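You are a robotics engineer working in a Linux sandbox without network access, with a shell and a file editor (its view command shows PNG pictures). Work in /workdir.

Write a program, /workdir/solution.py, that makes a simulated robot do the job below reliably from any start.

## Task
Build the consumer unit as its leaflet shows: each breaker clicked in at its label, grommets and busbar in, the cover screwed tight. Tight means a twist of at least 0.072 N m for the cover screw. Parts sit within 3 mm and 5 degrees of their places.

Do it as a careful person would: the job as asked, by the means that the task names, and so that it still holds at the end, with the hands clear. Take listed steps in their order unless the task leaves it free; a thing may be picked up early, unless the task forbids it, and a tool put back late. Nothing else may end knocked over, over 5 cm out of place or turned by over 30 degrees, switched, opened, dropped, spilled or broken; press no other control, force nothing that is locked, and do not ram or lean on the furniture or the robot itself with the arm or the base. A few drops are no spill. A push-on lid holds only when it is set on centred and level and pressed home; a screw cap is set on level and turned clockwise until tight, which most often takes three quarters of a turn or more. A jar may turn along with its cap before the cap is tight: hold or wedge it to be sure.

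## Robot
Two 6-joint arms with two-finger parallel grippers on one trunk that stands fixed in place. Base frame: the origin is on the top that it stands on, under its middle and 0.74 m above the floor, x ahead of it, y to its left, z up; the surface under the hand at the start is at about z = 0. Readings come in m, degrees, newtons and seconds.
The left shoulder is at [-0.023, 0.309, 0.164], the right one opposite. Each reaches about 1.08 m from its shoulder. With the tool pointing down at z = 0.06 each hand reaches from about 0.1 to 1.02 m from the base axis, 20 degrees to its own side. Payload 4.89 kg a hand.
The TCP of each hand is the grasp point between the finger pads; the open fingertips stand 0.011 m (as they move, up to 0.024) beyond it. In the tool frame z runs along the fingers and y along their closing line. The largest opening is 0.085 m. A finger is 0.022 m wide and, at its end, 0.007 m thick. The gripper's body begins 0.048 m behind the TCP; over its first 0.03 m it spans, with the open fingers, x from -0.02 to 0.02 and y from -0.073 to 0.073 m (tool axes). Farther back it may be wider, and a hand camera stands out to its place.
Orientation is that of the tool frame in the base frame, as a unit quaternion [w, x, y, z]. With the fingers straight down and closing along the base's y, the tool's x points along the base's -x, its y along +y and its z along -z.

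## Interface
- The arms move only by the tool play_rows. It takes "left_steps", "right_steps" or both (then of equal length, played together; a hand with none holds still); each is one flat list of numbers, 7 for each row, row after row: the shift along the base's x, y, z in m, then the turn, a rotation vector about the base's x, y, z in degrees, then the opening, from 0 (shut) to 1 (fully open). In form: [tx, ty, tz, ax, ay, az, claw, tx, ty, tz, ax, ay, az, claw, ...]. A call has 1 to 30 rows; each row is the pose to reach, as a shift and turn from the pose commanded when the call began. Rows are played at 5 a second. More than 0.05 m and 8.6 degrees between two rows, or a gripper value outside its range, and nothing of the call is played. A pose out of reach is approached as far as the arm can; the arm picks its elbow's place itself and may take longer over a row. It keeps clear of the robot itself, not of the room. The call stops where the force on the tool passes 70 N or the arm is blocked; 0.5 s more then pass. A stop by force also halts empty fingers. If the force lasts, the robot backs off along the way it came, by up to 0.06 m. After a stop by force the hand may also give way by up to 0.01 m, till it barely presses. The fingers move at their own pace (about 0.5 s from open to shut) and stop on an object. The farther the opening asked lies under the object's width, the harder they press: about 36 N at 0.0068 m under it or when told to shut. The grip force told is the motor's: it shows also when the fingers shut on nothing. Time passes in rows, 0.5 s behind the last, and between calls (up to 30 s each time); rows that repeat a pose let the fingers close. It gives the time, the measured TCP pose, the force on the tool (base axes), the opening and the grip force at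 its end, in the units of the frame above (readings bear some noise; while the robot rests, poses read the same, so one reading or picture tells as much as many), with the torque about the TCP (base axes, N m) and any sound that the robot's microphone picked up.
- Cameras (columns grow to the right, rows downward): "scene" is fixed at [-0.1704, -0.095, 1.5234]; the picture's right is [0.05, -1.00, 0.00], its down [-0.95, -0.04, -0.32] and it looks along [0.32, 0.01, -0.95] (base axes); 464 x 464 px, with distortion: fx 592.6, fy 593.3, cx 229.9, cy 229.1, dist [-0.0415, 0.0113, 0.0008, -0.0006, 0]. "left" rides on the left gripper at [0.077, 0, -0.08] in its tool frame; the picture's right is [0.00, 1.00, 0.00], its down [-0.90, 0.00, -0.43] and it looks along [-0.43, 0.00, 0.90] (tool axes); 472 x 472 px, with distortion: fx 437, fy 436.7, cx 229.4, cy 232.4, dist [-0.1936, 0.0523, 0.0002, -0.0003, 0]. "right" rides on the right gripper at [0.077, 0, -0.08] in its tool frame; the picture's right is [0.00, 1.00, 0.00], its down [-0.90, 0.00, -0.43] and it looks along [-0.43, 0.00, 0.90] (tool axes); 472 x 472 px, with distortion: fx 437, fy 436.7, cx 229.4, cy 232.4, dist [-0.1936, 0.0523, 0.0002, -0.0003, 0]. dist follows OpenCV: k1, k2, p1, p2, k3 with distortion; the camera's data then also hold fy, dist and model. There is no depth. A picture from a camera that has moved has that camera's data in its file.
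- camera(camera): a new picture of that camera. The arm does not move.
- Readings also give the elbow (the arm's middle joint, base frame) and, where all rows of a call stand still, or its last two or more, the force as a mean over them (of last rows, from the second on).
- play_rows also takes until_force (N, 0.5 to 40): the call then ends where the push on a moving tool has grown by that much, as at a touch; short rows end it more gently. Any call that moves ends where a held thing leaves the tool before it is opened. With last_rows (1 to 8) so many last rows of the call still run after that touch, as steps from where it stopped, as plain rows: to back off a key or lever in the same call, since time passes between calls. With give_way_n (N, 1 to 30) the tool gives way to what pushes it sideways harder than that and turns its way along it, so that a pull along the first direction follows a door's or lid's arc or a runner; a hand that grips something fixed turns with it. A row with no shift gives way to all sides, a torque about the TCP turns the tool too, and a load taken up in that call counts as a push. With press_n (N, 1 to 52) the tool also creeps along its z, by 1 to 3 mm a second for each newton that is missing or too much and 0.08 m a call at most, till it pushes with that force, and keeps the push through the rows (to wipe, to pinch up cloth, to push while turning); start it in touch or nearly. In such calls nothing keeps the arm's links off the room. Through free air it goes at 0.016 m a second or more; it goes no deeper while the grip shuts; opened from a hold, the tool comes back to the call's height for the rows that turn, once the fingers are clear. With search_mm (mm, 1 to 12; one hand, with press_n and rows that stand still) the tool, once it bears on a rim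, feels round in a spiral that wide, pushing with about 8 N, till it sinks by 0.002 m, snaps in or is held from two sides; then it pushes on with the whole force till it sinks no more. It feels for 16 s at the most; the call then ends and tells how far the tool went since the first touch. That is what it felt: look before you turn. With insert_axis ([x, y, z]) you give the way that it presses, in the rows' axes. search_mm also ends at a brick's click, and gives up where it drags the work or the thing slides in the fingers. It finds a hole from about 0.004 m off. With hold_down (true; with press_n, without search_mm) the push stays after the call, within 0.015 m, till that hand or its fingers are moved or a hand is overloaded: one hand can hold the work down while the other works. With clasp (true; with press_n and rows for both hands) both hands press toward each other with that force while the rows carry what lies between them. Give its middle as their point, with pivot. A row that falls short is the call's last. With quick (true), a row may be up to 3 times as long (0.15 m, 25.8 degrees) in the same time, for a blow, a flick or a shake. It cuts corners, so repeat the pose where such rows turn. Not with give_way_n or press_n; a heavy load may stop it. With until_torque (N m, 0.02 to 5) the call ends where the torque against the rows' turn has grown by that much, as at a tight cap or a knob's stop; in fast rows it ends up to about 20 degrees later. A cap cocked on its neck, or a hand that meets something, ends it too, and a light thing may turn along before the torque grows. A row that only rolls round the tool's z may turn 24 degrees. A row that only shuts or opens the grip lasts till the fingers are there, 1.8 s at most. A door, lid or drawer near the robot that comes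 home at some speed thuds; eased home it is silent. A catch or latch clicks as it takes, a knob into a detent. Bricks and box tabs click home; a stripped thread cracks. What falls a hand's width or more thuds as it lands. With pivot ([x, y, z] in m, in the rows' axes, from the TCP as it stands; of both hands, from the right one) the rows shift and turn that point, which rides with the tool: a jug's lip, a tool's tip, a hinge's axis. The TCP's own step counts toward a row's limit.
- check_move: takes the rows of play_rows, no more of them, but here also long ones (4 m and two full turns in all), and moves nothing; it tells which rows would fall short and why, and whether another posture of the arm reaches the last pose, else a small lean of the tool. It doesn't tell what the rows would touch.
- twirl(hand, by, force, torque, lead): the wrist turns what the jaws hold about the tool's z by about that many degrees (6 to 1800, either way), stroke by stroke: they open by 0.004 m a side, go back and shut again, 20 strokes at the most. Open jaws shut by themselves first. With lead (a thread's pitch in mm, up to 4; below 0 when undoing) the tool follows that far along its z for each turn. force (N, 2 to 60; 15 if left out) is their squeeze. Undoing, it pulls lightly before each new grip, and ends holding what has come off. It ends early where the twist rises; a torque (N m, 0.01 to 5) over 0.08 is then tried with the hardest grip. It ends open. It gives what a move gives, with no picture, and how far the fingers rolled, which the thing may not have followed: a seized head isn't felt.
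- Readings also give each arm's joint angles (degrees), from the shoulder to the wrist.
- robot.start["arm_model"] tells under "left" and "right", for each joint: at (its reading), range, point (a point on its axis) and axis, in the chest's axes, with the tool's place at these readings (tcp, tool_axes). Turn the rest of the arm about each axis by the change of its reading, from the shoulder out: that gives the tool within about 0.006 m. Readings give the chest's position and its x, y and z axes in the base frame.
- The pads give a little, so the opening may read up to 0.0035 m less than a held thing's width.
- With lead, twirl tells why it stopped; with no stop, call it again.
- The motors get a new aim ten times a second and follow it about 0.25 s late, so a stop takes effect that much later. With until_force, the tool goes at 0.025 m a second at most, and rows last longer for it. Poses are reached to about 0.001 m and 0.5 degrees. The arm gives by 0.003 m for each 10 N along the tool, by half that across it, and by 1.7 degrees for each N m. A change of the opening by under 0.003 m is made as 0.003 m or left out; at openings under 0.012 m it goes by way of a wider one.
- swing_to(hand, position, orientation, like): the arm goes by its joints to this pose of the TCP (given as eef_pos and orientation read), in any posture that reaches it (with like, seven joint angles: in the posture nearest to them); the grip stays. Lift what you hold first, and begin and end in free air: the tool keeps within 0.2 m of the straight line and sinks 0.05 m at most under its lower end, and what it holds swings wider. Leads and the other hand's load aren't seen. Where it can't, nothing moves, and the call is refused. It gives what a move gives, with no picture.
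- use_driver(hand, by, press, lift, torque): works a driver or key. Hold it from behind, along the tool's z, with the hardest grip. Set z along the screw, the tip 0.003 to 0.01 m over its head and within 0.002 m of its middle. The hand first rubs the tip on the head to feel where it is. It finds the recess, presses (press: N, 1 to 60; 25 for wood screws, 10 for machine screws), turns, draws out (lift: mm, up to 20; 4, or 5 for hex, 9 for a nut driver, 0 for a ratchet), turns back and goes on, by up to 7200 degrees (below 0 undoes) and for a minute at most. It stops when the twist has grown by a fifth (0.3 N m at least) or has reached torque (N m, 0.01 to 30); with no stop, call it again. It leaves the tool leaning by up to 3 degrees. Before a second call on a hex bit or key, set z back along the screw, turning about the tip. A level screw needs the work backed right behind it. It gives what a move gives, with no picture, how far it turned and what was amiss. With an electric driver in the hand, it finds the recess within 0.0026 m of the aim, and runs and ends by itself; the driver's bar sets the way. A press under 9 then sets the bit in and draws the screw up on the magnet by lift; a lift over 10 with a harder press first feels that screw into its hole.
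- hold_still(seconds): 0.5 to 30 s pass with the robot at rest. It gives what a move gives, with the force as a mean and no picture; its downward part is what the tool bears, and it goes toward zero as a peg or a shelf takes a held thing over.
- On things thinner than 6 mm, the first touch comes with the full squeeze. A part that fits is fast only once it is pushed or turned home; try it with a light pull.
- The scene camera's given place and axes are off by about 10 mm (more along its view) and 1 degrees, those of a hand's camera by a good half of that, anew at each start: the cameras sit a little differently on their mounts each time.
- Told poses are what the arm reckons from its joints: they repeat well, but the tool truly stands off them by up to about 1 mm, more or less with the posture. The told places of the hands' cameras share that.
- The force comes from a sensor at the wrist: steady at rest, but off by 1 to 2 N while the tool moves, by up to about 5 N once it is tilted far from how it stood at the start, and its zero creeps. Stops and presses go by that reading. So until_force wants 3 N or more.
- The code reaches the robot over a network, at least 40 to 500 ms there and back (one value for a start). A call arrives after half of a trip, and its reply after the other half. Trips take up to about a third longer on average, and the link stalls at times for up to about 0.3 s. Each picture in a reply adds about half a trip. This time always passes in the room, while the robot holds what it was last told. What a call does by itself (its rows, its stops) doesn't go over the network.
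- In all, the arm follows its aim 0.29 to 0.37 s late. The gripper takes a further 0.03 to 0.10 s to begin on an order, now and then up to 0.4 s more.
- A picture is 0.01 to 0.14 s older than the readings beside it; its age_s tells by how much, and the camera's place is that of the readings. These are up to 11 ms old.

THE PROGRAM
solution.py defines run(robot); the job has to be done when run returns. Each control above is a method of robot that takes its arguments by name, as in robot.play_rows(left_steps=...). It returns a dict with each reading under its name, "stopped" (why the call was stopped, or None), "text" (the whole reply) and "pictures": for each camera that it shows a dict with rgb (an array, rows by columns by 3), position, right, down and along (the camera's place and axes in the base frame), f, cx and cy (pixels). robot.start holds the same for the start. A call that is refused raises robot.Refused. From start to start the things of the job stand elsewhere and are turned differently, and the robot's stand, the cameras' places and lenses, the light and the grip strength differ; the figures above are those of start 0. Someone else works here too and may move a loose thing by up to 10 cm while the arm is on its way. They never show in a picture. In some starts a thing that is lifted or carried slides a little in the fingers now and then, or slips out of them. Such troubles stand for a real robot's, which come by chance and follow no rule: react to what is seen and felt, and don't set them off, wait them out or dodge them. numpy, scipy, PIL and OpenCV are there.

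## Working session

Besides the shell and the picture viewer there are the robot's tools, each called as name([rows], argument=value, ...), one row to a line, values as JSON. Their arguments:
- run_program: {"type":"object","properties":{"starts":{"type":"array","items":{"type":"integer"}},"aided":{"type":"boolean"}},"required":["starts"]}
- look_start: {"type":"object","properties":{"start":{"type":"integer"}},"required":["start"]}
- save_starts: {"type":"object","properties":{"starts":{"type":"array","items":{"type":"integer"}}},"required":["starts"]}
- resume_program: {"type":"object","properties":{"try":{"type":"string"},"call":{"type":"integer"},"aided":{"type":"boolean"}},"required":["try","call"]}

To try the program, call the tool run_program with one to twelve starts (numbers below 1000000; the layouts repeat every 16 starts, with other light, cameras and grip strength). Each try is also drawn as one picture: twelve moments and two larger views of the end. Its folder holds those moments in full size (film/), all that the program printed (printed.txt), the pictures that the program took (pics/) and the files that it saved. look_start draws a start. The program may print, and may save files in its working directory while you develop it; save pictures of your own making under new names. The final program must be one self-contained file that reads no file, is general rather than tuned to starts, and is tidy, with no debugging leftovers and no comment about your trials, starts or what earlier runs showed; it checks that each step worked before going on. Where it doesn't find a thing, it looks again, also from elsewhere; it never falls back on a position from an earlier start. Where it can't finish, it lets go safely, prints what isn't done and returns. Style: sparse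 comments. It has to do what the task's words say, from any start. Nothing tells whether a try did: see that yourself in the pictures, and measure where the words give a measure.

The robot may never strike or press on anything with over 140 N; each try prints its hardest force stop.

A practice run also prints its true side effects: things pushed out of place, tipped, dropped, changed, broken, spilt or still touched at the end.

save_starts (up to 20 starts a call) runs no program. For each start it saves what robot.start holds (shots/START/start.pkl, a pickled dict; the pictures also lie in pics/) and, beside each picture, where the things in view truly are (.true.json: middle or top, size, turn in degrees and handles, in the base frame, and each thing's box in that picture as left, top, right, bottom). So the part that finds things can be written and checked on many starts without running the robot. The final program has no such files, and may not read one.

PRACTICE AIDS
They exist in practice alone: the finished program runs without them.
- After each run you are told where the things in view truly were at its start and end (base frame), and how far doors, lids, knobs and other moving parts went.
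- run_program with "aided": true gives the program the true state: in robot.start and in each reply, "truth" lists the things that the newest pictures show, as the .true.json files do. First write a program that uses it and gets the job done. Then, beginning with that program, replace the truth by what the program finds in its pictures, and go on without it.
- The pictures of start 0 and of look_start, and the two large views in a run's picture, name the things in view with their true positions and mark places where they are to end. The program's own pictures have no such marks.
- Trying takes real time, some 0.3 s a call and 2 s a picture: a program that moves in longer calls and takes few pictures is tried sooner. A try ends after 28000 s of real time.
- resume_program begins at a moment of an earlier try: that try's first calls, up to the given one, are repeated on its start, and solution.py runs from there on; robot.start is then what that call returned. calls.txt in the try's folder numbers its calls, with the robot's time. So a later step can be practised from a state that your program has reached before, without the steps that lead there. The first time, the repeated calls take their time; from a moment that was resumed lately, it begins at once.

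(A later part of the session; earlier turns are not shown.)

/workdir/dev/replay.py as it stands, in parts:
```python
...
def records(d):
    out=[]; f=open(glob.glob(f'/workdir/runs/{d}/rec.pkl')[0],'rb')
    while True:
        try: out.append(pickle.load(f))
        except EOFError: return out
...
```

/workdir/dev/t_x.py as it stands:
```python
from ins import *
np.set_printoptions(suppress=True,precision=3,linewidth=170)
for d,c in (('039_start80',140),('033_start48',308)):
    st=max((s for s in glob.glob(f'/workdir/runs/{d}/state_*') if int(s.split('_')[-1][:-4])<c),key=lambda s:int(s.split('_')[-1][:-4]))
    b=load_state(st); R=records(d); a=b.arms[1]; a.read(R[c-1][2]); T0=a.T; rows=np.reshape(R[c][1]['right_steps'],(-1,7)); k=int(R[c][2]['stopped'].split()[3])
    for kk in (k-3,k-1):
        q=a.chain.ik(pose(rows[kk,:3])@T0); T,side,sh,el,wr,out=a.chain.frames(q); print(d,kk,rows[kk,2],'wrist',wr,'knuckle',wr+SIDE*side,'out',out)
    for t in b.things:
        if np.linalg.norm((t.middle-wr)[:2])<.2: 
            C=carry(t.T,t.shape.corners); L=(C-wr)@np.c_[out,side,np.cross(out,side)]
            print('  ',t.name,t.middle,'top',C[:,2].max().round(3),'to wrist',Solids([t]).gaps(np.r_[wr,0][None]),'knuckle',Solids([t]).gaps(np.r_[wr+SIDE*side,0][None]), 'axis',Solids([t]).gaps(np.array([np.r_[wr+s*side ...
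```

```bash
cd /workdir; cat dev/rec.py dev/t_why.py dev/ins.py dev/n.sh; dev/n.sh 040_start85 325 602 170 | head -150
```

```text
# ---- development only: recording
import pickle, time, sys, traceback, glob, os
class Rec:
    def __init__(s, robot, n=0):
        s.r, s.start, s.Refused, s.n = robot, robot.start, robot.Refused, n
        s.f = open('rec.pkl', 'ab'); s.put('start', {}, robot.start); s.log = open('log.txt', 'a'); s.clock = 0; s.truth = robot.start.get('truth')
    def put(s, name, kw, reply):
        r = dict(reply)
        if r.get('pictures'): r['pictures'] = {k: dict(p, rgb=cv2.imencode('.png', np.asarray(p['rgb']))[1]) for k, p in r['pictures'].items()}
        pickle.dump((name, kw, r), s.f); s.f.flush()
    def __getattr__(s, name):
        if name.startswith('__'): raise AttributeError(name)
        def call(**kw):
            s.n += 1
            try: reply = getattr(s.r, name)(**kw)
            except s.Refused as e:
                s.put(name, kw, {'refused': str(e)}); print(s.n, name, 'REFUSED', e, file=s.log, flush=True); raise
            s.put(name, kw, reply); s.clock = reply.get('clock', s.clock); s.truth = reply.get('truth') or s.truth
            h = next((k[:-6] for k in kw if k.endswith('_steps')), kw.get('hand', kw.get('camera')))
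            o = {k: v for k, v in kw.items() if not k.endswith('_steps')}
            t = reply['text']; t = t.split('chest axes')[-1].split('\n', 1)[1:] if 'chest axes' in t else [t]
            print(s.n, s.clock, name, h, len(kw.get(f'{h}_steps', [])) // 7, o, reply.get(f'{h}_eef_pos', ''), reply.get(f'{h}_ft_force', ''), reply.get(f'{h}_finger_gap', ''), ' | '.join(t).replace('\n', ' | ')[:600], file=s.log, flush=True)
            return reply
        return call
def save_state(bench, name):
    r = bench.robot; bench.robot = None
    class P(pickle.Pickler):
        def persistent_id(s, o):
            if isinstance(o, type) and o.__name__ in globals() and globals()[o.__name__] is o: return ('g', o.__name__)
            if isinstance(o, Kind): return ('k', next(k for k, v in KINDS.items() if v is o))
            if isinstance(o, Shape):
                for k, v in globals().items():
                    if v is o: return ('g', k)
    with open('state_%s_%d.pkl' % (name, r.n), 'wb') as f: P(f).dump(bench)
    bench.robot = r
def load_state(path):
    class U(pickle.Unpickler):
        def persistent_load(s, p): return KINDS[p[1]] if p[0] == 'k' else globals()[p[1]]
    b = U(open(path, 'rb')).load()
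    b.__dict__.setdefault('shunned', [])
    for t in b.things: t.__dict__.setdefault('felt', False)
    for a in b.arms: a.__dict__.setdefault('stalls', []); a.__dict__.setdefault('hold', 0.0)
    return b
REC = [None]
def note(*a):
    f = lambda x: np.round(x, 1 if np.abs(x).max() > 3 else 2).tolist() if isinstance(x, np.ndarray) else round(float(x), 4 if abs(x) < .1 else 2) if isinstance(x, (float, np.floating)) else str(x)[:90]
    if REC[0] is not None:
        with open('notes.txt', 'a') as h: print(getattr(REC[0], 'n', ''), *map(f, a), file=h)
def resume(robot, path):
    """continue from a saved state"""
    path = glob.glob('/workdir/runs/' + path)[0]
    r = REC[0] = Rec(robot, int(path.split('_')[-1][:-4])); b = load_state(path); b.robot = r
    for a in b.arms: a.read(robot.start)
    return r, b
def true_of(r, name, p):
    return min((t for t in r.truth or [] if t['name'] == name), key=lambda t: np.linalg.norm(t['centre'] - p), default=None)
def devrun(robot, path=None, last=99):
    t = time.time()
    if path and ',' in path:
        def off(p):
            b = load_state(glob.glob('/workdir/runs/' + p)[0])
            return sum(np.linalg.norm(a.T[:3, 3] - robot.start[a.name + '_eef_pos']) for a in b.arms)
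        path = min(path.split(','), key=off)
    if path: r, b = resume(robot, path); first = int(path.split('state_')[1][:2]) + 1
    else: r = REC[0] = Rec(robot); b = Bench(r); first = 0
    try:
        for k, (name, step) in list(enumerate(steps(b)))[first:last + 1]:
            note('==', k, name, round(r.clock), round(time.time() - t)); step(); save_state(b, '%02d' % k)
        note('== DONE', round(r.clock), round(time.time() - t), round(time.process_time()), __import__('resource').getrusage(0).ru_maxrss // 1000)
    except (Trouble, robot.Refused) as e: note('== FAILED', name, e); print('FAILED', name, e)
    except Exception: note('== CRASH'); open('crash.txt', 'w').write(traceback.format_exc()); print(traceback.format_exc()[-200:]); return
    if last == 99: Work(b).clear_hands()
from t_plan import *
def why(b,part,arm,grip,T):
    tool=T@grip.T
    if tool[2,2]>-0.12: return None
    if moved(tool,hand_balls(grip.width-0.002))[:,2].min()<0.0003: return 'table'
    way=[arm.chain.ik(P,margin=5) for P in (tool,blend(tool,hoist(part.shape,T,tool),.025/apart(tool,hoist(part.shape,T,tool))[0]),hoist(part.shape,T,tool),approach(tool))]
    if any(q is None for q in way): return 'ik'+''.join('x' if q is None else '.' for q in way)
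    if any(q[2]<18 or not 14<q[4]<166 for q in way): return 'sing'
    if np.ptp(way,axis=0).max()>70: return 'jump'
    sp=arm.space(grip.opening,without=[part]); g=np.array([sp.gaps(q) for q in way]).min(0)
    def dist(t):
        return min(Solids([t]).gaps(np.r_[moved(arm.chain.fk(q),sp.hand),*arm_balls(arm.chain,q)[1:]]).min() for q in way)
    w=min([t for t in b.obstacles() if t is not part],key=dist)
    return f'{w.name[:5]}{g[0]*1000:.0f}'+(f' rob{g[1]*1000:.0f}' if g[1]<.005 else '')+(f' fl{g[2]*1000:.0f}' if g[2]<0 else '')
def explain(b,p,T=None):
    T=p.T if T is None else T
    print(' ',p.name,np.round(carry(T,p.shape.centre),2),'x',np.round(T[:3,0],1),'y',np.round(T[:3,1],1))
    for a in b.arms:
        print('    ',a.name,' | '.join(f'{lean(g)}:{w}' for g in p.kind.grips if g.opening==min(h.opening for h in p.kind.grips if h.width==g.width) and (w:=why(b,p,a,g,T))))
def chart(b,title):
    im=np.full((330,480,3),60,np.uint8); px=lambda P:np.c_[240-(P[:,1]-b.box.T[1,3])*400,300-P[:,0]*400].astype(np.int32)
    for t in b.things+b.stands:
        for k in np.flatnonzero(t.shape.solid):
            C=np.array(list(itertools.product(*zip(t.shape.lo[k],t.shape.hi[k]))))
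            if t.name=='leaflet': C=carry(inv(t.T),carry(t.T,LEAFLET.corners))
            c=tuple(map(int,t.shape.colour[k][::-1]))
            if t.shape.round[k] and t.name in('foot','mast'): cv2.circle(im,tuple(map(int,px(carry(t.T,t.shape.mid[k][None]))[0])),int(t.shape.half[k,0]*400),c,-1)
            else: cv2.fillConvexPoly(im,cv2.convexHull(px(carry(t.T,C))),c if t.name!='grommet' else (0,0,0))
    cv2.putText(im,title,(5,20),0,.6,(255,255,255)); return im
if __name__=='__main__':
  ims=[]
  for spec in sys.argv[1:]:
    s,*ks=map(int,spec.split(',')); b=fresh(s); ims.append(chart(b,str(s))); print(s)
    for k,p in enumerate(steps(b)):
        if k in ks: explain(b,p)
        p.T=b.box.T@p.goal
  mont(ims,'/workdir/v/a.png',3)
from t_det import *
def run_views(d,state='survey'):
    b=load_state(sorted(glob.glob(f'/workdir/runs/{d}/state_{state}_*.pkl'))[0]); b2,vs=views_of(d)
    for a,a2 in zip(b.arms,b2.arms): a2.mount[:]=a.mount; a2.box=a.box
    return b,{v.call:v for v in vs}
def rviews(d,state):
    """views of any run (also resumed), with mounts from a saved state; keyed by call number"""
    b=load_state(glob.glob('/workdir/runs/'+state)[0]); recs=records(d); V={}
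    try: n0=int(open(glob.glob(f'/workdir/runs/{d}/log.txt')[0]).readline().split()[0])-1
    except Exception: n0=0
    for k,(n,kw,r) in enumerate(recs):
        if 'left_eef_pos' in r:
            for a in b.arms: a.read(r)
        if n=='camera':
            a=b.arms[HANDS.index(kw['camera'])]
            class Rb: camera=staticmethod(lambda camera,r=r:decode(r))
            b.robot=Rb; v=a.look(); v.arm=a; v.call=k+n0; v.tool=a.T; v.gap=a.gap; v.truth=r.get('truth'); V[v.call]=v
    return b,V
def bgr(v,gam=.8): return (255*(np.clip(v.rgb,0,255)[...,::-1]/255)**gam).astype(np.uint8)
#!/bin/bash
# n.sh run from to
awk -v a=$2 -v b=$3 '$1>=a && $1<=b' /workdir/runs/$1/notes.txt | grep -v -E "firm| box |gone. [a-z ]*.0.$| gap " | cut -c1-${4:-110}
328 locate busbar 0.58 [-0.4, -1.14, -0.0] 0.15 
331 locate busbar 0.45 [-0.32, -0.14, 0.27] 0.13 
331 down [-0.06, 0.48, -0.65] 0.44
334 TROUBLE the busbar slipped
340    best (('grommet', 'busbar'), np.float64(0.47), [0.098, -0.135, 0.013])
340 search 3 ['busbar'] [0.1, -0.14, 0.01] [0.0, -0.0, 1.0]
347    best (('grommet', 'busbar'), np.float64(0.47), [0.098, -0.136, 0.014])
347 search 6 ['busbar'] [0.1, -0.14, 0.01] [0.0, -0.0, 1.0]
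353    best (('grommet', 'busbar'), np.float64(0.58), [0.098, -0.136, 0.013])
353 search 9 [] [0.1, -0.14, 0.01] [-0.0, -0.01, -1.0]
353 plan busbar right False 5.11 0.97
355 locate busbar 0.65 [-0.01, -0.77, 0.14] 0.29 
358 locate busbar 0.5 [-0.54, -0.13, -0.14] 0.0906 
358 down [0.59, 0.53, 0.01] 0.35
362 in hand 0.66 [-0.2, 0.43, 0.03] [-0.08, -0.65, 0.1]
364 set [0.73, -0.1, -0.64]
366 plan busbar right False 5.11 0.97
369 locate busbar 0.6 [0.61, -0.88, 0.02] 0.29 
372 locate busbar 0.58 [-0.1, 0.29, -0.36] 0.2 
372 down [0.55, -0.37, 0.22] 0.38
376 in hand 0.53 [-0.28, -0.34, -0.11] [0.19, -0.51, 0.63]
378 set [0.05, -0.05, 2.92]
380 plan busbar right False 5.11 0.97
382 locate busbar 0.59 [0.19, -0.35, 0.01] 0.32 
385 locate busbar 0.58 [-0.07, 0.02, -0.18] 0.14 
385 down [0.31, -0.16, 0.26] 0.33
389 in hand 0.52 [1.13, 0.17, 1.08] [0.08, -1.07, 0.81]
391 set [0.1, -0.09, 1.33]
393 plan busbar right False 5.11 0.97
395 locate busbar 0.6 [0.53, 0.02, -0.01] 0.15 
398 locate busbar 0.57 [-0.13, 0.25, -0.31] 0.15 
398 down [1.16, -0.64, 0.6] 0.38
402 in hand 0.49 [0.78, -0.39, 0.09] [-0.05, 0.05, 0.57]
404 set [0.64, 0.29, 2.32]
406 plan busbar right False 5.11 0.97
408 locate busbar 0.58 [0.75, 0.62, 0.01] 0.29 
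411 locate busbar 0.57 [-0.27, 0.21, -0.02] 0.21 
411 down [0.79, -0.19, 0.2] 0.19
415 in hand 0.52 [-0.09, -0.51, -0.06] [0.07, -0.09, 0.28]
417 set [-0.34, 0.4, 0.08]
419 plan busbar right False 5.11 0.97
421 locate busbar 0.6 [-0.2, 0.1, 0.0] 0.15 
424 locate busbar 0.59 [-0.02, 0.14, -0.24] 0.13 
424 down [0.77, -0.11, 0.12] 0.12
428 in hand 0.51 [-0.28, -0.37, -0.07] [0.23, -0.3, 0.59]
430 set [0.04, 0.43, -0.11]
432 plan busbar right False 5.11 0.97
434 locate busbar 0.59 [0.01, 0.21, 0.04] 0.45 
437 locate busbar 0.56 [0.02, -0.01, -0.07] 0.23 
437 down [0.79, 0.49, -0.07] 0.46
441 in hand 0.55 [-0.28, -0.83, -0.09] [0.12, -0.27, 0.66]
443 set [0.16, 0.35, 0.41]
445 plan busbar right False 5.11 0.97
447 locate busbar 0.58 [0.63, 0.08, 0.02] 0.0748 
450 locate busbar 0.59 [-0.31, 0.33, -0.27] 0.13 
450 down [0.73, -0.18, -0.27] 0.22
454 in hand 0.53 [-0.15, -0.29, -0.08] [0.13, -0.4, 0.61]
456 set [0.22, 0.16, -0.26]
458 plan busbar right False 5.11 0.97
460 locate busbar 0.59 [0.58, -0.09, 0.05] 0.4 
463 locate busbar 0.58 [-0.3, -0.0, -0.15] 0.15 
463 down [0.05, -0.11, 0.29] 0.24
467 in hand 0.54 [-0.52, 0.15, -0.13] [0.07, -0.13, 0.54]
469 set [-0.26, 0.55, 0.06]
471 plan busbar right False 5.11 0.97
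473 locate busbar 0.62 [0.25, 0.0, -0.0] 0.0833 
476 locate busbar 0.59 [-0.08, 0.27, -0.08] 0.1 
476 down [0.38, 0.15, 0.37] 0.23
480 in hand 0.53 [-0.33, 0.04, -0.15] [0.11, -0.32, 0.58]
482 set [0.03, -0.09, 0.13]
484 plan busbar right False 5.11 0.97
486 locate busbar 0.6 [0.34, 0.26, 0.05] 0.51 
489 locate busbar 0.59 [0.01, -0.06, -0.27] 0.33 
489 down [0.37, 0.4, 0.49] 0.44
493 in hand 0.53 [1.49, -0.2, -0.2] [-0.02, -1.04, 0.08]
495 set [0.58, -0.45, 1.06]
497 plan busbar right False 5.11 0.97
499 locate busbar 0.6 [-0.04, 0.51, 0.02] 0.21 
502 locate busbar 0.58 [-0.08, 0.04, -0.24] 0.14 
502 down [0.35, 0.26, 0.2] 0.44
506 in hand 0.51 [-0.44, -0.32, -0.17] [0.11, -0.07, 0.36]
508 set [0.64, 0.45, 0.18]
510 plan busbar right False 5.11 0.97
512 locate busbar 0.63 [0.88, -0.04, 0.01] 0.3 
515 locate busbar 0.55 [-0.21, 0.12, -0.12] 0.19 
515 down [-0.04, -0.88, 0.59] 0.49
519 in hand 0.53 [-0.21, 0.5, -0.12] [0.08, -0.32, 0.73]
521 set [0.38, -0.05, -0.25]
523 plan busbar right False 5.11 0.97
525 locate busbar 0.57 [0.3, -0.26, 0.03] 0.12 
528 locate busbar 0.6 [-0.02, 0.12, -0.17] 0.21 
528 down [0.96, -0.15, 0.03] 0.51
532 in hand 0.49 [0.22, -0.7, -0.03] [0.08, 0.17, 0.9]
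534 set [0.8, -0.24, -0.04]
536 plan busbar right False 5.11 0.97
538 locate busbar 0.58 [0.44, -0.15, 0.01] 0.5 
541 locate busbar 0.58 [-0.16, 0.29, -0.23] 0.0596 
541 down [0.23, -0.33, 0.82] 0.3
545 in hand 0.51 [-0.06, -0.01, -0.06] [0.16, -0.35, 0.59]
547 set [-0.03, 0.16, -0.57]
549 plan busbar right False 5.11 0.97
551 locate busbar 0.59 [0.49, -0.36, 0.0] 0.16 
554 locate busbar 0.57 [-0.27, -0.01, -0.1] 0.14 
554 down [0.42, 0.29, -0.02] 0.3
558 in hand 0.51 [1.3, -0.3, 3.1] [0.04, -2.88, 0.75]
560 set [-0.07, -0.64, 0.74]
562 plan busbar right False 5.11 0.97
564 locate busbar 0.58 [0.36, -0.83, 0.0] 0.19 
567 locate busbar 0.55 [-0.1, 0.11, -0.11] 0.27 
567 down [0.28, -0.85, 0.39] 0.73
571 in hand 0.51 [-0.19, 0.5, -0.14] [0.1, -0.12, 0.86]
573 set [0.45, 0.1, 0.28]
575 plan busbar right False 5.11 0.97
577 locate busbar 0.59 [0.63, -0.1, 0.05] 0.3 
580 locate busbar 0.58 [-0.19, -0.04, -0.0] 0.26 
580 down [0.19, 0.14, -0.57] 0.69
584 in hand 0.54 [-0.08, -0.06, -0.09] [0.06, -0.43, 0.06]
586 set [0.27, -0.25, 0.24]
588 plan busbar right False 5.11 0.97
590 locate busbar 0.6 [0.81, -0.39, 0.02] 0.34 
593 locate busbar 0.61 [-0.24, 0.19, -0.11] 0.21 
593 down [0.97, -0.38, 0.07] 0.55
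597 in hand 0.55 [2.04, -0.25, 2.63] [0.16, -0.2, 0.31]
599 set [0.06, -0.56, 1.16]
601 == FAILED busbar the busbar slipped
```

```bash
cd /workdir; cat src/b_shapes.py src/e_heap.py; cat dev/pv.py; grep -n "^3[3-5][0-9] " runs/040_start85/log.txt | cut -c1-200
```

```text
# ---------------------------------------------------------------- shapes (sizes in mm)

PAINT = {
    "white": (225, 222, 215), "black": (45, 45, 45), "grey": (105, 105, 108), "steel": (150, 148, 145),
    "wood": (205, 165, 110), "copper": (175, 105, 55), "red": (190, 35, 35), "orange": (225, 105, 35),
    "yellow": (230, 185, 40), "green": (35, 140, 65), "blue": (40, 85, 175), "purple": (110, 65, 160),
}


def box(paint, x, y, z, rounded=False, solid=True):
    """A block or an upright cylinder; a side is a (low, high) pair or a half width."""
    ends = np.array([sorted(s) if isinstance(s, tuple) else (-s, s) for s in (x, y, z)], float) * MM
    return ends[:, 0], ends[:, 1], paint, rounded, solid


def rod(paint, x, y, r, z, solid=True):
    return box(paint, (x - r, x + r), (y - r, y + r), z, True, solid)


def patch(paint, x, y, z):
    return box(paint, x, y, (z - 0.4, z + 0.02), solid=False)


def spot(paint, x, y, r, z):
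    return rod(paint, x, y, r, (z - 0.4, z + 0.02), solid=False)


class Shape:
    def __init__(self, pieces, step=3.0):
        self.lo, self.hi = np.array([p[0] for p in pieces]), np.array([p[1] for p in pieces])
        self.colour = np.array([PAINT[p[2]] for p in pieces], float)
        self.paint = np.array([list(PAINT).index(p[2]) for p in pieces])
        self.round = np.array([p[3] for p in pieces])
        self.solid = np.array([p[4] for p in pieces])
        self.mid, self.half = (self.lo + self.hi) / 2, (self.hi - self.lo) / 2
        self.bounds = np.array([self.lo.min(0), self.hi.max(0)])
        self.centre = self.bounds.mean(0)
        self.corners = np.array([c for k in np.flatnonzero(self.solid)
                                 for c in itertools.product(*zip(self.lo[k], self.hi[k]))])
        self.step = step * MM
        self.points, self.tangents = self.trace_edges()

    def paint_at(self, points):
        d = np.abs(points[:, None] - self.mid)
        in_circle = np.hypot(d[..., 0], d[..., 1]) < self.half[:, 0]
        inside = (d < self.half).all(-1) & (in_circle | ~self.round)
        last = len(self.lo) - 1 - inside[:, ::-1].argmax(1)
        return np.where(inside.any(1), self.paint[last], -1)

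    def trace_edges(self):
        """Points on the creases and paint borders, with their directions."""
        rows = []
        for mid, half, rounded in zip(self.mid, self.half, self.round):
            if rounded:
                for a in np.linspace(0, 360, max(10, int(9 * half[0] / self.step)), endpoint=False):
                    R = rz(a)
                    rows += [(mid + half[0] * R[:, 0] + s * half[2] * Z, R[:, 1], R[:, 0], Z) for s in (-1, 1)]
                continue
            for t, u, v in ((X, Y, Z), (Y, Z, X), (Z, X, Y)):
                length = 2 * half @ t
                n = max(1, round(length / self.step)) if length > 1.5 * MM else 0
                rows += [(mid + ((k + 0.5) / n - 0.5) * length * t + (a * u + b * v) * half, t, u, v)
                         for k in range(n) for a in (-1, 1) for b in (-1, 1)]
        P, T, U, V = np.array(rows).transpose(1, 0, 2)
        around = np.array([self.paint_at(P + 0.15 * MM * (a * U + b * V))
                           for a, b in ((1, 1), (1, -1), (-1, -1), (-1, 1))])
        filled = (around >= 0).sum(0)
        top = np.sort(around, 0)
        real = (filled % 2 == 1) | ((filled == 2) & (top[2] != top[3]))
        _, first = np.unique(np.round(np.c_[P / (0.2 * MM), np.abs(T)][real]), axis=0, return_index=True)
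        return P[real][first], T[real][first]

    def outline(self, eye):
        """The edge points, and the sides of the cylinders as seen from eye."""
        P, T = [self.points], [self.tangents]
        for k in np.flatnonzero(self.round & (self.half[:, 2] > MM)):
            side = unit(np.cross(Z, eye - self.mid[k])) * self.half[k, 0]
            n = max(2, round(2 * self.half[k, 2] / self.step))
            axis = self.mid[k] + np.outer((2 * np.arange(n) + 1) / n - 1, Z * self.half[k, 2])
            P += [axis + side, axis - side]
            T += [np.tile(Z, (2 * n, 1))]
        return np.concatenate(P), np.concatenate(T)

    def cast(self, eye, rays):
        """For each ray: how far it gets (in ray lengths), the piece it meets and that face's axis."""
        rays = np.where(np.abs(rays) < 1e-9, 1e-9, rays)[:, None]
        a, b = (self.lo - eye) / rays, (self.hi - eye) / rays
        near, far = np.minimum(a, b), np.maximum(a, b)
        if self.round.any():
            o, d = (eye - self.mid[self.round])[:, :2], rays[..., :2]
            dd, od = (d * d).sum(-1), (o * d).sum(-1)
            disc = od ** 2 - dd * ((o * o).sum(-1) - self.half[self.round, 0] ** 2)
            root = np.where(disc > 0, np.sqrt(np.abs(disc)), -dd)
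            near[:, self.round, :2] = ((-od - root) / dd)[..., None]
            far[:, self.round, :2] = ((-od + root) / dd)[..., None]
        enter = near.max(-1)
        enter = np.where((enter < far.min(-1)) & (enter > 0), enter, np.inf)
        piece = enter.argmin(1)
        n = np.arange(len(piece))
        return enter[n, piece], np.where(np.isfinite(enter[n, piece]), piece, -1), near[n, piece].argmax(-1)


class Thing:
    def __init__(self, name, shape, T):
        self.name, self.shape, self.T = name, shape, T

    @property
    def middle(self):
        return carry(self.T, self.shape.centre)


# Each part's frame is the one it has in the finished unit: x along the rail, y to the far wall, z up.

def breaker_shape(ways, paint):
    w = 9 * ways - 0.25
    pieces = [box("white", w, 41, (4.5, 45.5)), box("white", w, 22.1, (45.5, 70.7))]
    pieces += [box("white", w, (s * 17.7, s * 41), (0, 4.5)) for s in (-1, 1)]
    if paint:
        pieces += [patch(paint, w - 1.5, (-19, 1), 70.7), box(paint, w - 2.5, (-14.6, -8.2), (70.7, 80))]
        for x in (np.arange(ways) - (ways - 1) / 2) * 18:
            pieces += [spot("black", x, s * 29.3, 2.8, 45.8) for s in (-1, 1)]
            pieces += [patch("black", (x - 3.7, x + 3.7), (-36.7, -33.3), 45.5)]
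    return Shape(pieces)


def base_shape():
    far = (72, 74.9)
    pieces = [box("wood", 135.8, 84.9, (0, 11.3)), box("white", 115.9, 74.9, (11.3, 14.2)),
              box("white", 115.9, (-74.9, -72), (14.2, 82)), box("white", 115.9, far, (14.2, 54)),
              box("steel", 90.3, 17.3, (14.2, 21.7))]
    for s in (-1, 1):
        pieces += [box("white", (s * 113, s * 115.9), 74.9, (14.2, 82)),
                   box("white", (s * 90.3, s * 115.9), 10, (14.2, 82)), spot("black", s * 104, 0, 2.5, 82),
                   box("white", (s * 14.1, s * 45.9), far, (54, 82)),
                   box("white", (s * 74.1, s * 115.9), far, (54, 82)),
                   box("green" if s > 0 else "blue", (s * 18, s * 98.5), (-69, -57), (14.2, 21)),
                   box("wood", (s * 19, s * 97.5), (-67, -59), (21, 28.5))]
    pieces += [patch("grey", (k * 25 - 6, k * 25 + 6), 2.5, 21.7) for k in range(-3, 4)]
    return Shape(pieces, 6)


def cover_shape():
    pieces = []
    for s in (-1, 1):
        pieces += [box("white", 115.9, (s * 23.3, s * 74.8), (0, 2.6)),
                   box("white", (s * 90.7, s * 115.9), 23.3, (0, 2.6)),
                   box("white", 86.9, (s * 31.4, s * 42.5), (2.6, 17.8)), spot("black", s * 104, 0, 2.9, 2.6)]
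    return Shape(pieces + [patch("yellow", (-52, 92), (-68.9, -49), 2.6)], 6)


BASE, COVER = base_shape(), cover_shape()
GROMMET = Shape([box("black", 13.7, 1.8, (3, 30.2))]
                + [box("black", 17, (s * 1.8, s * 4.5), (0, 30.2)) for s in (-1, 1)], 2)
BUSBAR = Shape([box("grey", 52.8, 4.4, (9.5, 13.9)), box("grey", 10.7, 4, (13.9, 26.6))]
               + [box("copper", (x - 3, x + 3), 1, (0, 9.5)) for x in range(-45, 46, 18)], 2.5)
SCREW = Shape([rod("steel", 0, 0, 4.4, (0, 3.8)), rod("steel", 0, 0, 2.3, (-14, 0))], 1.2)
RACK = Shape([box("wood", 170, 16, (0, 14)), patch("copper", (45.5, 154.5), 2.2, 14)]
             + [patch("copper", (x - 18, x + 18), 5, 14) for x in (-140, -80, -20)], 6)
HOLDER = Shape([box("wood", 39.8, 13.9, (0, 16))] + [spot("black", x, 0, 2.5, 16) for x in (-20, 20)], 4)
BLOCK = Shape([box("wood", 52.4, 35, (0, 69.9)), spot("black", 0, 0, 4, 69.9)], 5)
DRIVER = Shape([rod("steel", 0, 0, 3.2, (0, 90)), rod("black", 0, 0, 12, (90, 114)), box("red", 3.9, (-31, 20), (98.3, 106)),
                box("black", 21.1, 12.8, (126, 191)), box("yellow", 19.8, 19.8, (114, 219.2)),
                patch("black", 5.1, 1, 219.2), patch("black", 1, 5.1, 219.2)], 3)
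LEAFLET = Shape([box("white", 210.5, (0, 312), (-3, 0))], 10)
LEAFLET_BULK = Shape([box("white", 213, (-5, 318), (-190, 0))], 1000)


# ---------------------------------------------------------------- seeing a part that lies anyhow

CUBE_TURNS = Rotation.create_group("O").as_matrix()


class Lines:
    """The straight edges in a picture that aren't those of known things, as the rays to their two ends."""

    def __init__(self, view, known):
        grey = np.uint8(255 * np.clip(view.rgb.mean(2) / 255, 0, 1) ** 0.7)
        ends = cv2.createLineSegmentDetector(cv2.LSD_REFINE_STD, 1.0, 0.6, 0.5).detect(grey)[0].reshape(-1, 2, 2)
        ends = ends[np.linalg.norm(ends[:, 0] - ends[:, 1], axis=1) > 11]
        taken = np.ascontiguousarray(~unveiled(view, view.hides + [t for t in known if t.shape is LEAFLET_BULK]), np.uint8)
        for thing in known:
            edges = Edges(thing.shape, thing.T, view, [t for t in known if t is not thing])
            for point, along in zip(edges.P, edges.along * thing.shape.step / 2) if thing.shape.step < 0.1 else ():
                cv2.polylines(taken, [np.int32(8 * view.project(carry(thing.T, [point - along, point + along])))], False, 1, 3, shift=3)
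        u, v = np.clip(np.round(np.linspace(ends[:, 0], ends[:, 1], 9)), 0, view.size - 1).astype(int).T
        self.eye, self.rays = view.T[:3, 3], view.rays(ends[taken[v, u].mean(1) < 0.7].astype(float)).reshape(-1, 2, 3)
        self.normals = unit(np.cross(self.rays[:, 0], self.rays[:, 1]))
        self.ways = self.rays[:, 1] - self.rays[:, 0]

    def overlap(self, spans, k):
        """The share of each span (two points) that runs beside line k."""
        t = ((unit(spans - self.eye) - self.rays[k, :1]) * self.ways[k, None]).sum(-1) / (self.ways[k, None] ** 2).sum(-1)
        return np.ptp(np.clip(t, 0, 1), axis=1) / (np.ptp(t, axis=1) + 1e-9)

    def support(self, spans):
        """How well the picture bears out each span."""
        miss = np.abs((spans - self.eye) @ self.normals.T).max(1)
        i, k = np.nonzero(miss < 0.003)
        best = np.zeros(len(spans))
        np.maximum.at(best, i, np.exp(-(miss[i, k] / 0.002) ** 2) * np.minimum(1.5 * self.overlap(spans[i], k), 1))
        return best


def loose_edges(views, middle, reach, known):
    """Points along the edges that several pictures agree on and no known thing has, and their directions."""
    lines, solids, found = [Lines(view, known) for view in views], Solids(known), [np.zeros((0, 6))]
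    for own in lines:
        others = [other for other in lines if other is not own]
        for rays, normal in zip(own.rays, own.normals):
            spans = []
            for other in others:
                k = np.flatnonzero((np.abs(other.normals @ normal) < 0.975) & (np.abs(other.normals @ rays.T) > 0.02).all(1))
                meets = own.eye + ((other.normals[k] @ (other.eye - own.eye))[:, None] / (other.normals[k] @ rays.T))[..., None] * rays
                spans.append(meets[(np.abs(meets[..., 2] - 0.09) < 0.095).all(1) & (other.overlap(meets, k) > 0.4)])
            spans = np.concatenate(spans)
            support = sum(other.support(spans) for other in others)
            if support.max(initial=0) > 2.1:
                a, b = spans[support.argmax()]
                points = np.linspace(a, b, 2 + int(np.linalg.norm(b - a) / 0.003))
                free = np.minimum(points[:, 2], solids.gaps(np.c_[points, np.zeros(len(points))])) > 0.003
                free &= np.linalg.norm((points - middle)[:, :2], axis=1) < reach
                found.append(np.c_[points, np.tile(unit(b - a), (len(points), 1))][free])
    return np.hsplit(np.concatenate(found), 2)


def square_frames(along, most=5):
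    """Rotations whose axes many of the directions follow; the chief directions are also tried on their own."""
    along, counts = np.unique(along, axis=0, return_counts=True)
    frames, fresh, cos = [], np.ones(len(along)), np.abs(along @ along.T)
    parallel = np.exp((cos - 1) / 0.003) * counts
    for k in range(most if len(along) else 0):
        first = (parallel @ fresh).argmax()
        second = (parallel @ (0.3 + fresh) * (cos[first] < 0.12)).argmax()
        frames += [aiming(along[first], Z + 0.01 * X) @ rz(a) for a in (0, 22, 45, 68) if k < 3]
        if cos[first, second] < 0.12:
            frames.append(aiming(along[first], along[second]))
            fresh *= 1 - 0.9 * (cos[second] > 0.99)
        fresh *= cos[first] < 0.99
    return frames


def is_borne(shape, T, known):
    """Whether a part at T rests on the table or on something known, and isn't inside it."""
    balls = moved(T, part_balls(shape))
    return abs(min(balls[:, 2].min(), Solids([t for t in known if t.shape is not LEAFLET_BULK]).gaps(balls).min())) < 0.007


def dropped(shape, T, known):
    """Where a part at T comes to rest if it falls straight down."""
    balls, solids = moved(T, part_balls(shape)), Solids(known)
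    falls = np.arange(0, balls[:, 2].min(), MM)
    caught = (fall - 0.003 for fall in falls if solids.gaps(balls - [0, 0, fall, 0]).min() < -0.0025)
    return shift(z=-next(caught, balls[:, 2].min())) @ T


def fallen_poses(shape, points, along, known, views):
    """Poses at which many of the points lie on the shape's edges, and that the views bear out best."""
    def shown(T):
        edges = filter(len, (Edges(shape, T, view, known) for view in views))
        return sum(e.search(T, 5).match(T, 4)[1].sum() - 0.35 * e.weight.sum() for e in edges)

    found = []
    for frame, cube in itertools.product(square_frames(along), CUBE_TURNS):
        R = frame @ cube
        votes = np.concatenate([((points @ R)[np.abs(along @ R[:, k]) > 0.985, None]
                                 - shape.points[np.abs(shape.tangents[:, k]) > 0.999]).reshape(-1, 3) for k in range(3)])
        cells = np.round((votes - votes.min(0)) / 0.003).astype(int)
        size = cells.max(0) + 1
        tally = np.bincount(np.ravel_multi_index(cells.T, size), minlength=size.prod()).reshape(size)
        tally = ndimage.gaussian_filter(tally.astype(np.float32), 0.6, mode="constant", truncate=2)
        for _ in range(3):
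            peak = np.array(np.unravel_index(tally.argmax(), size))
            found.append((tally.max(), pose(R @ (votes.min(0) + 0.003 * peak), R)))
            tally[tuple(slice(max(k - 2, 0), k + 3) for k in peak)] = 0
    poses = []
    for _, T in sorted(found, key=lambda f: -f[0]):
        if len(poses) < 120 and is_borne(shape, T, known) and not any(alike(shape, T, other) for other in poses):
            poses.append(T)
    poses = sorted(poses, key=shown)[-12:]
    slid = [T @ pose(mm * MM * axis) for T in poses[-4:] for axis in (X, Y, Z) for mm in (-27, -18, -9, 9, 18, 27)]
    return poses + sorted(slid, key=shown)[-3:]


def alike(shape, A, B):
    """Whether the shape fills the same room in both poses."""
    return np.linalg.norm(carry(A, shape.corners)[:, None] - carry(B, shape.corners), axis=2).min(1).max() < 0.004
# pv.py run:call,call ... : raw pictures
from ins import *
ims=[]
for a in sys.argv[1:]:
    d,cs=a.split(':'); recs=records(d)
    try: n0=int(open(f'/workdir/runs/{d}/log.txt').readline().split()[0])-1
    except Exception: n0=0
    for c in map(int,cs.split(',')):
        n,kw,r=recs[c-n0]; p=list(decode(r)['pictures'].values())[0]; im=cv2.resize((255*(np.asarray(p['rgb'])[...,::-1]/255)**.8).astype(np.uint8),(400,400),interpolation=cv2.INTER_AREA)
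        cv2.putText(im,f'{d[4:]} {c}',(5,20),0,.6,(0,255,255),2); ims.append(im)
while len(ims)>4 and len(ims)%4: ims.append(0*ims[0])
cv2.imwrite('/workdir/v/a.png',np.vstack([np.hstack(ims[i:i+4]) for i in range(0,len(ims),4)]))
330:330 878.0 play_rows right 14 {'until_force': 6} [0.1317, -0.0755, 0.0393] [-0.2, 0.0, 0.4] 0.0352 
331:331 878.0 camera right 0 {'camera': 'right'}    taken
332:332 879.9 play_rows right 3 {} [0.1317, -0.0755, 0.0396] [-0.6, 0.2, 0.7] 0.022 
333:333 885.4 play_rows right 13 {'until_force': 20} [0.1315, -0.0755, 0.1521] [0.4, 0.2, -0.5] 0.022 
334:334 888.5 play_rows right 22 {} [0.209, -0.0481, 0.1568] [-0.4, 0.1, -0.1] 0.0 heard: thud | stopped in row 13 (right hand): the held thing left the tool; the commanded pose is now the measured on
335:335 889.9 play_rows right 3 {} [0.2241, -0.0754, 0.2249] [-0.2, 0.7, -0.7] 0.0852 
336:336 889.9 camera right 0 {'camera': 'right'}    taken
337:337 892.6 play_rows right 9 {} [0.1895, -0.0748, 0.2256] [0.5, -0.3, 0.1] 0.0852 
338:338 892.6 camera right 0 {'camera': 'right'}    taken
339:339 895.7 play_rows right 10 {} [0.1741, -0.045, 0.2259] [0.5, -0.2, 0.3] 0.0852 
340:340 895.7 camera right 0 {'camera': 'right'}    taken
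341:341 902.4 play_rows right 9 {} [0.1701, 0.0199, 0.3381] [0.4, -0.3, -0.2] 0.0852 
342:342 902.4 camera right 0 {'camera': 'right'}    taken
343:343 907.8 play_rows right 22 {} [0.2473, -0.0205, 0.3374] [-0.2, 0.4, -0.1] 0.0852 
344:344 911.0 play_rows right 12 {} [0.2829, -0.0465, 0.3386] [-0.5, 0.4, -0.2] 0.0852 
345:345 911.0 camera right 0 {'camera': 'right'}    taken
346:346 913.2 play_rows right 6 {} [0.339, -0.1222, 0.3081] [0.2, 0.2, 0.3] 0.0852 
347:347 913.2 camera right 0 {'camera': 'right'}    taken
348:348 941.3 play_rows right 9 {} [0.2798, -0.0041, 0.2096] [0.5, -1.4, 0.4] 0.0852 
349:349 941.3 camera right 0 {'camera': 'right'}    taken
350:350 946.0 play_rows right 18 {} [0.207, -0.1293, 0.2097] [0.6, 0.0, -0.2] 0.0852 
351:351 946.0 camera right 0 {'camera': 'right'}    taken
352:352 949.0 play_rows right 10 {} [0.135, -0.0861, 0.2107] [0.0, 0.5, -0.2] 0.0852 
353:353 949.0 camera right 0 {'camera': 'right'}    taken
354:354 981.0 play_rows right 5 {} [0.1219, -0.1156, 0.1303] [0.3, -0.2, 1.1] 0.0164 
355:355 981.0 camera right 0 {'camera': 'right'}    taken
356:356 984.0 play_rows right 6 {'until_force': 20} [0.1132, -0.1232, 0.0868] [0.8, -0.2, 0.9] 0.0164 
357:357 987.5 play_rows right 14 {'until_force': 6} [0.1017, -0.1334, 0.0287] [0.7, -0.1, 0.9] 0.0164 
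358:358 987.5 camera right 0 {'camera': 'right'}    taken
359:359 989.3 play_rows right 3 {} [0.1017, -0.1334, 0.0287] [0.7, -0.2, 0.9] 0.0092 
```

```bash
cd /workdir/dev; export OMP_NUM_THREADS=1 OPENBLAS_NUM_THREADS=1; python3 pv.py 040_start85:336,338,340,349,351,353,355,358; cat > /tmp/a.py <<'E'
from ins import *
recs=records('040_start85')
for c in (336,353,355,369,593):
    r=recs[c][2]
    print(c,[{k:(np.round(v,3).tolist() if not isinstance(v,str) and k in('centre','size','turn','middle','top') else v) for k,v in t.items() if k!='box'} for t in r.get('truth',[]) if 'bus' in t['name']])
E
cp /tmp/a.py t_x.py; python3 t_x.py
```

```text
336 [{'name': 'comb busbar', 'centre': [0.098, -0.137, 0.014], 'size': [0.106, 0.009, 0.027], 'yaw': -136.0, 'tilt': 180, 'foot_top_z': [0.0, 0.027]}]
353 [{'name': 'comb busbar', 'centre': [0.098, -0.137, 0.014], 'size': [0.106, 0.009, 0.027], 'yaw': -136.0, 'tilt': 180, 'foot_top_z': [0.0, 0.027]}]
355 [{'name': 'comb busbar', 'centre': [0.098, -0.137, 0.014], 'size': [0.106, 0.009, 0.027], 'yaw': -136.0, 'tilt': 180, 'foot_top_z': [0.0, 0.027]}]
369 []
593 [{'name': 'comb busbar', 'centre': [0.12, -0.136, 0.014], 'size': [0.106, 0.009, 0.027], 'yaw': 134.0, 'tilt': 180, 'foot_top_z': [0.0, 0.027]}]
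```

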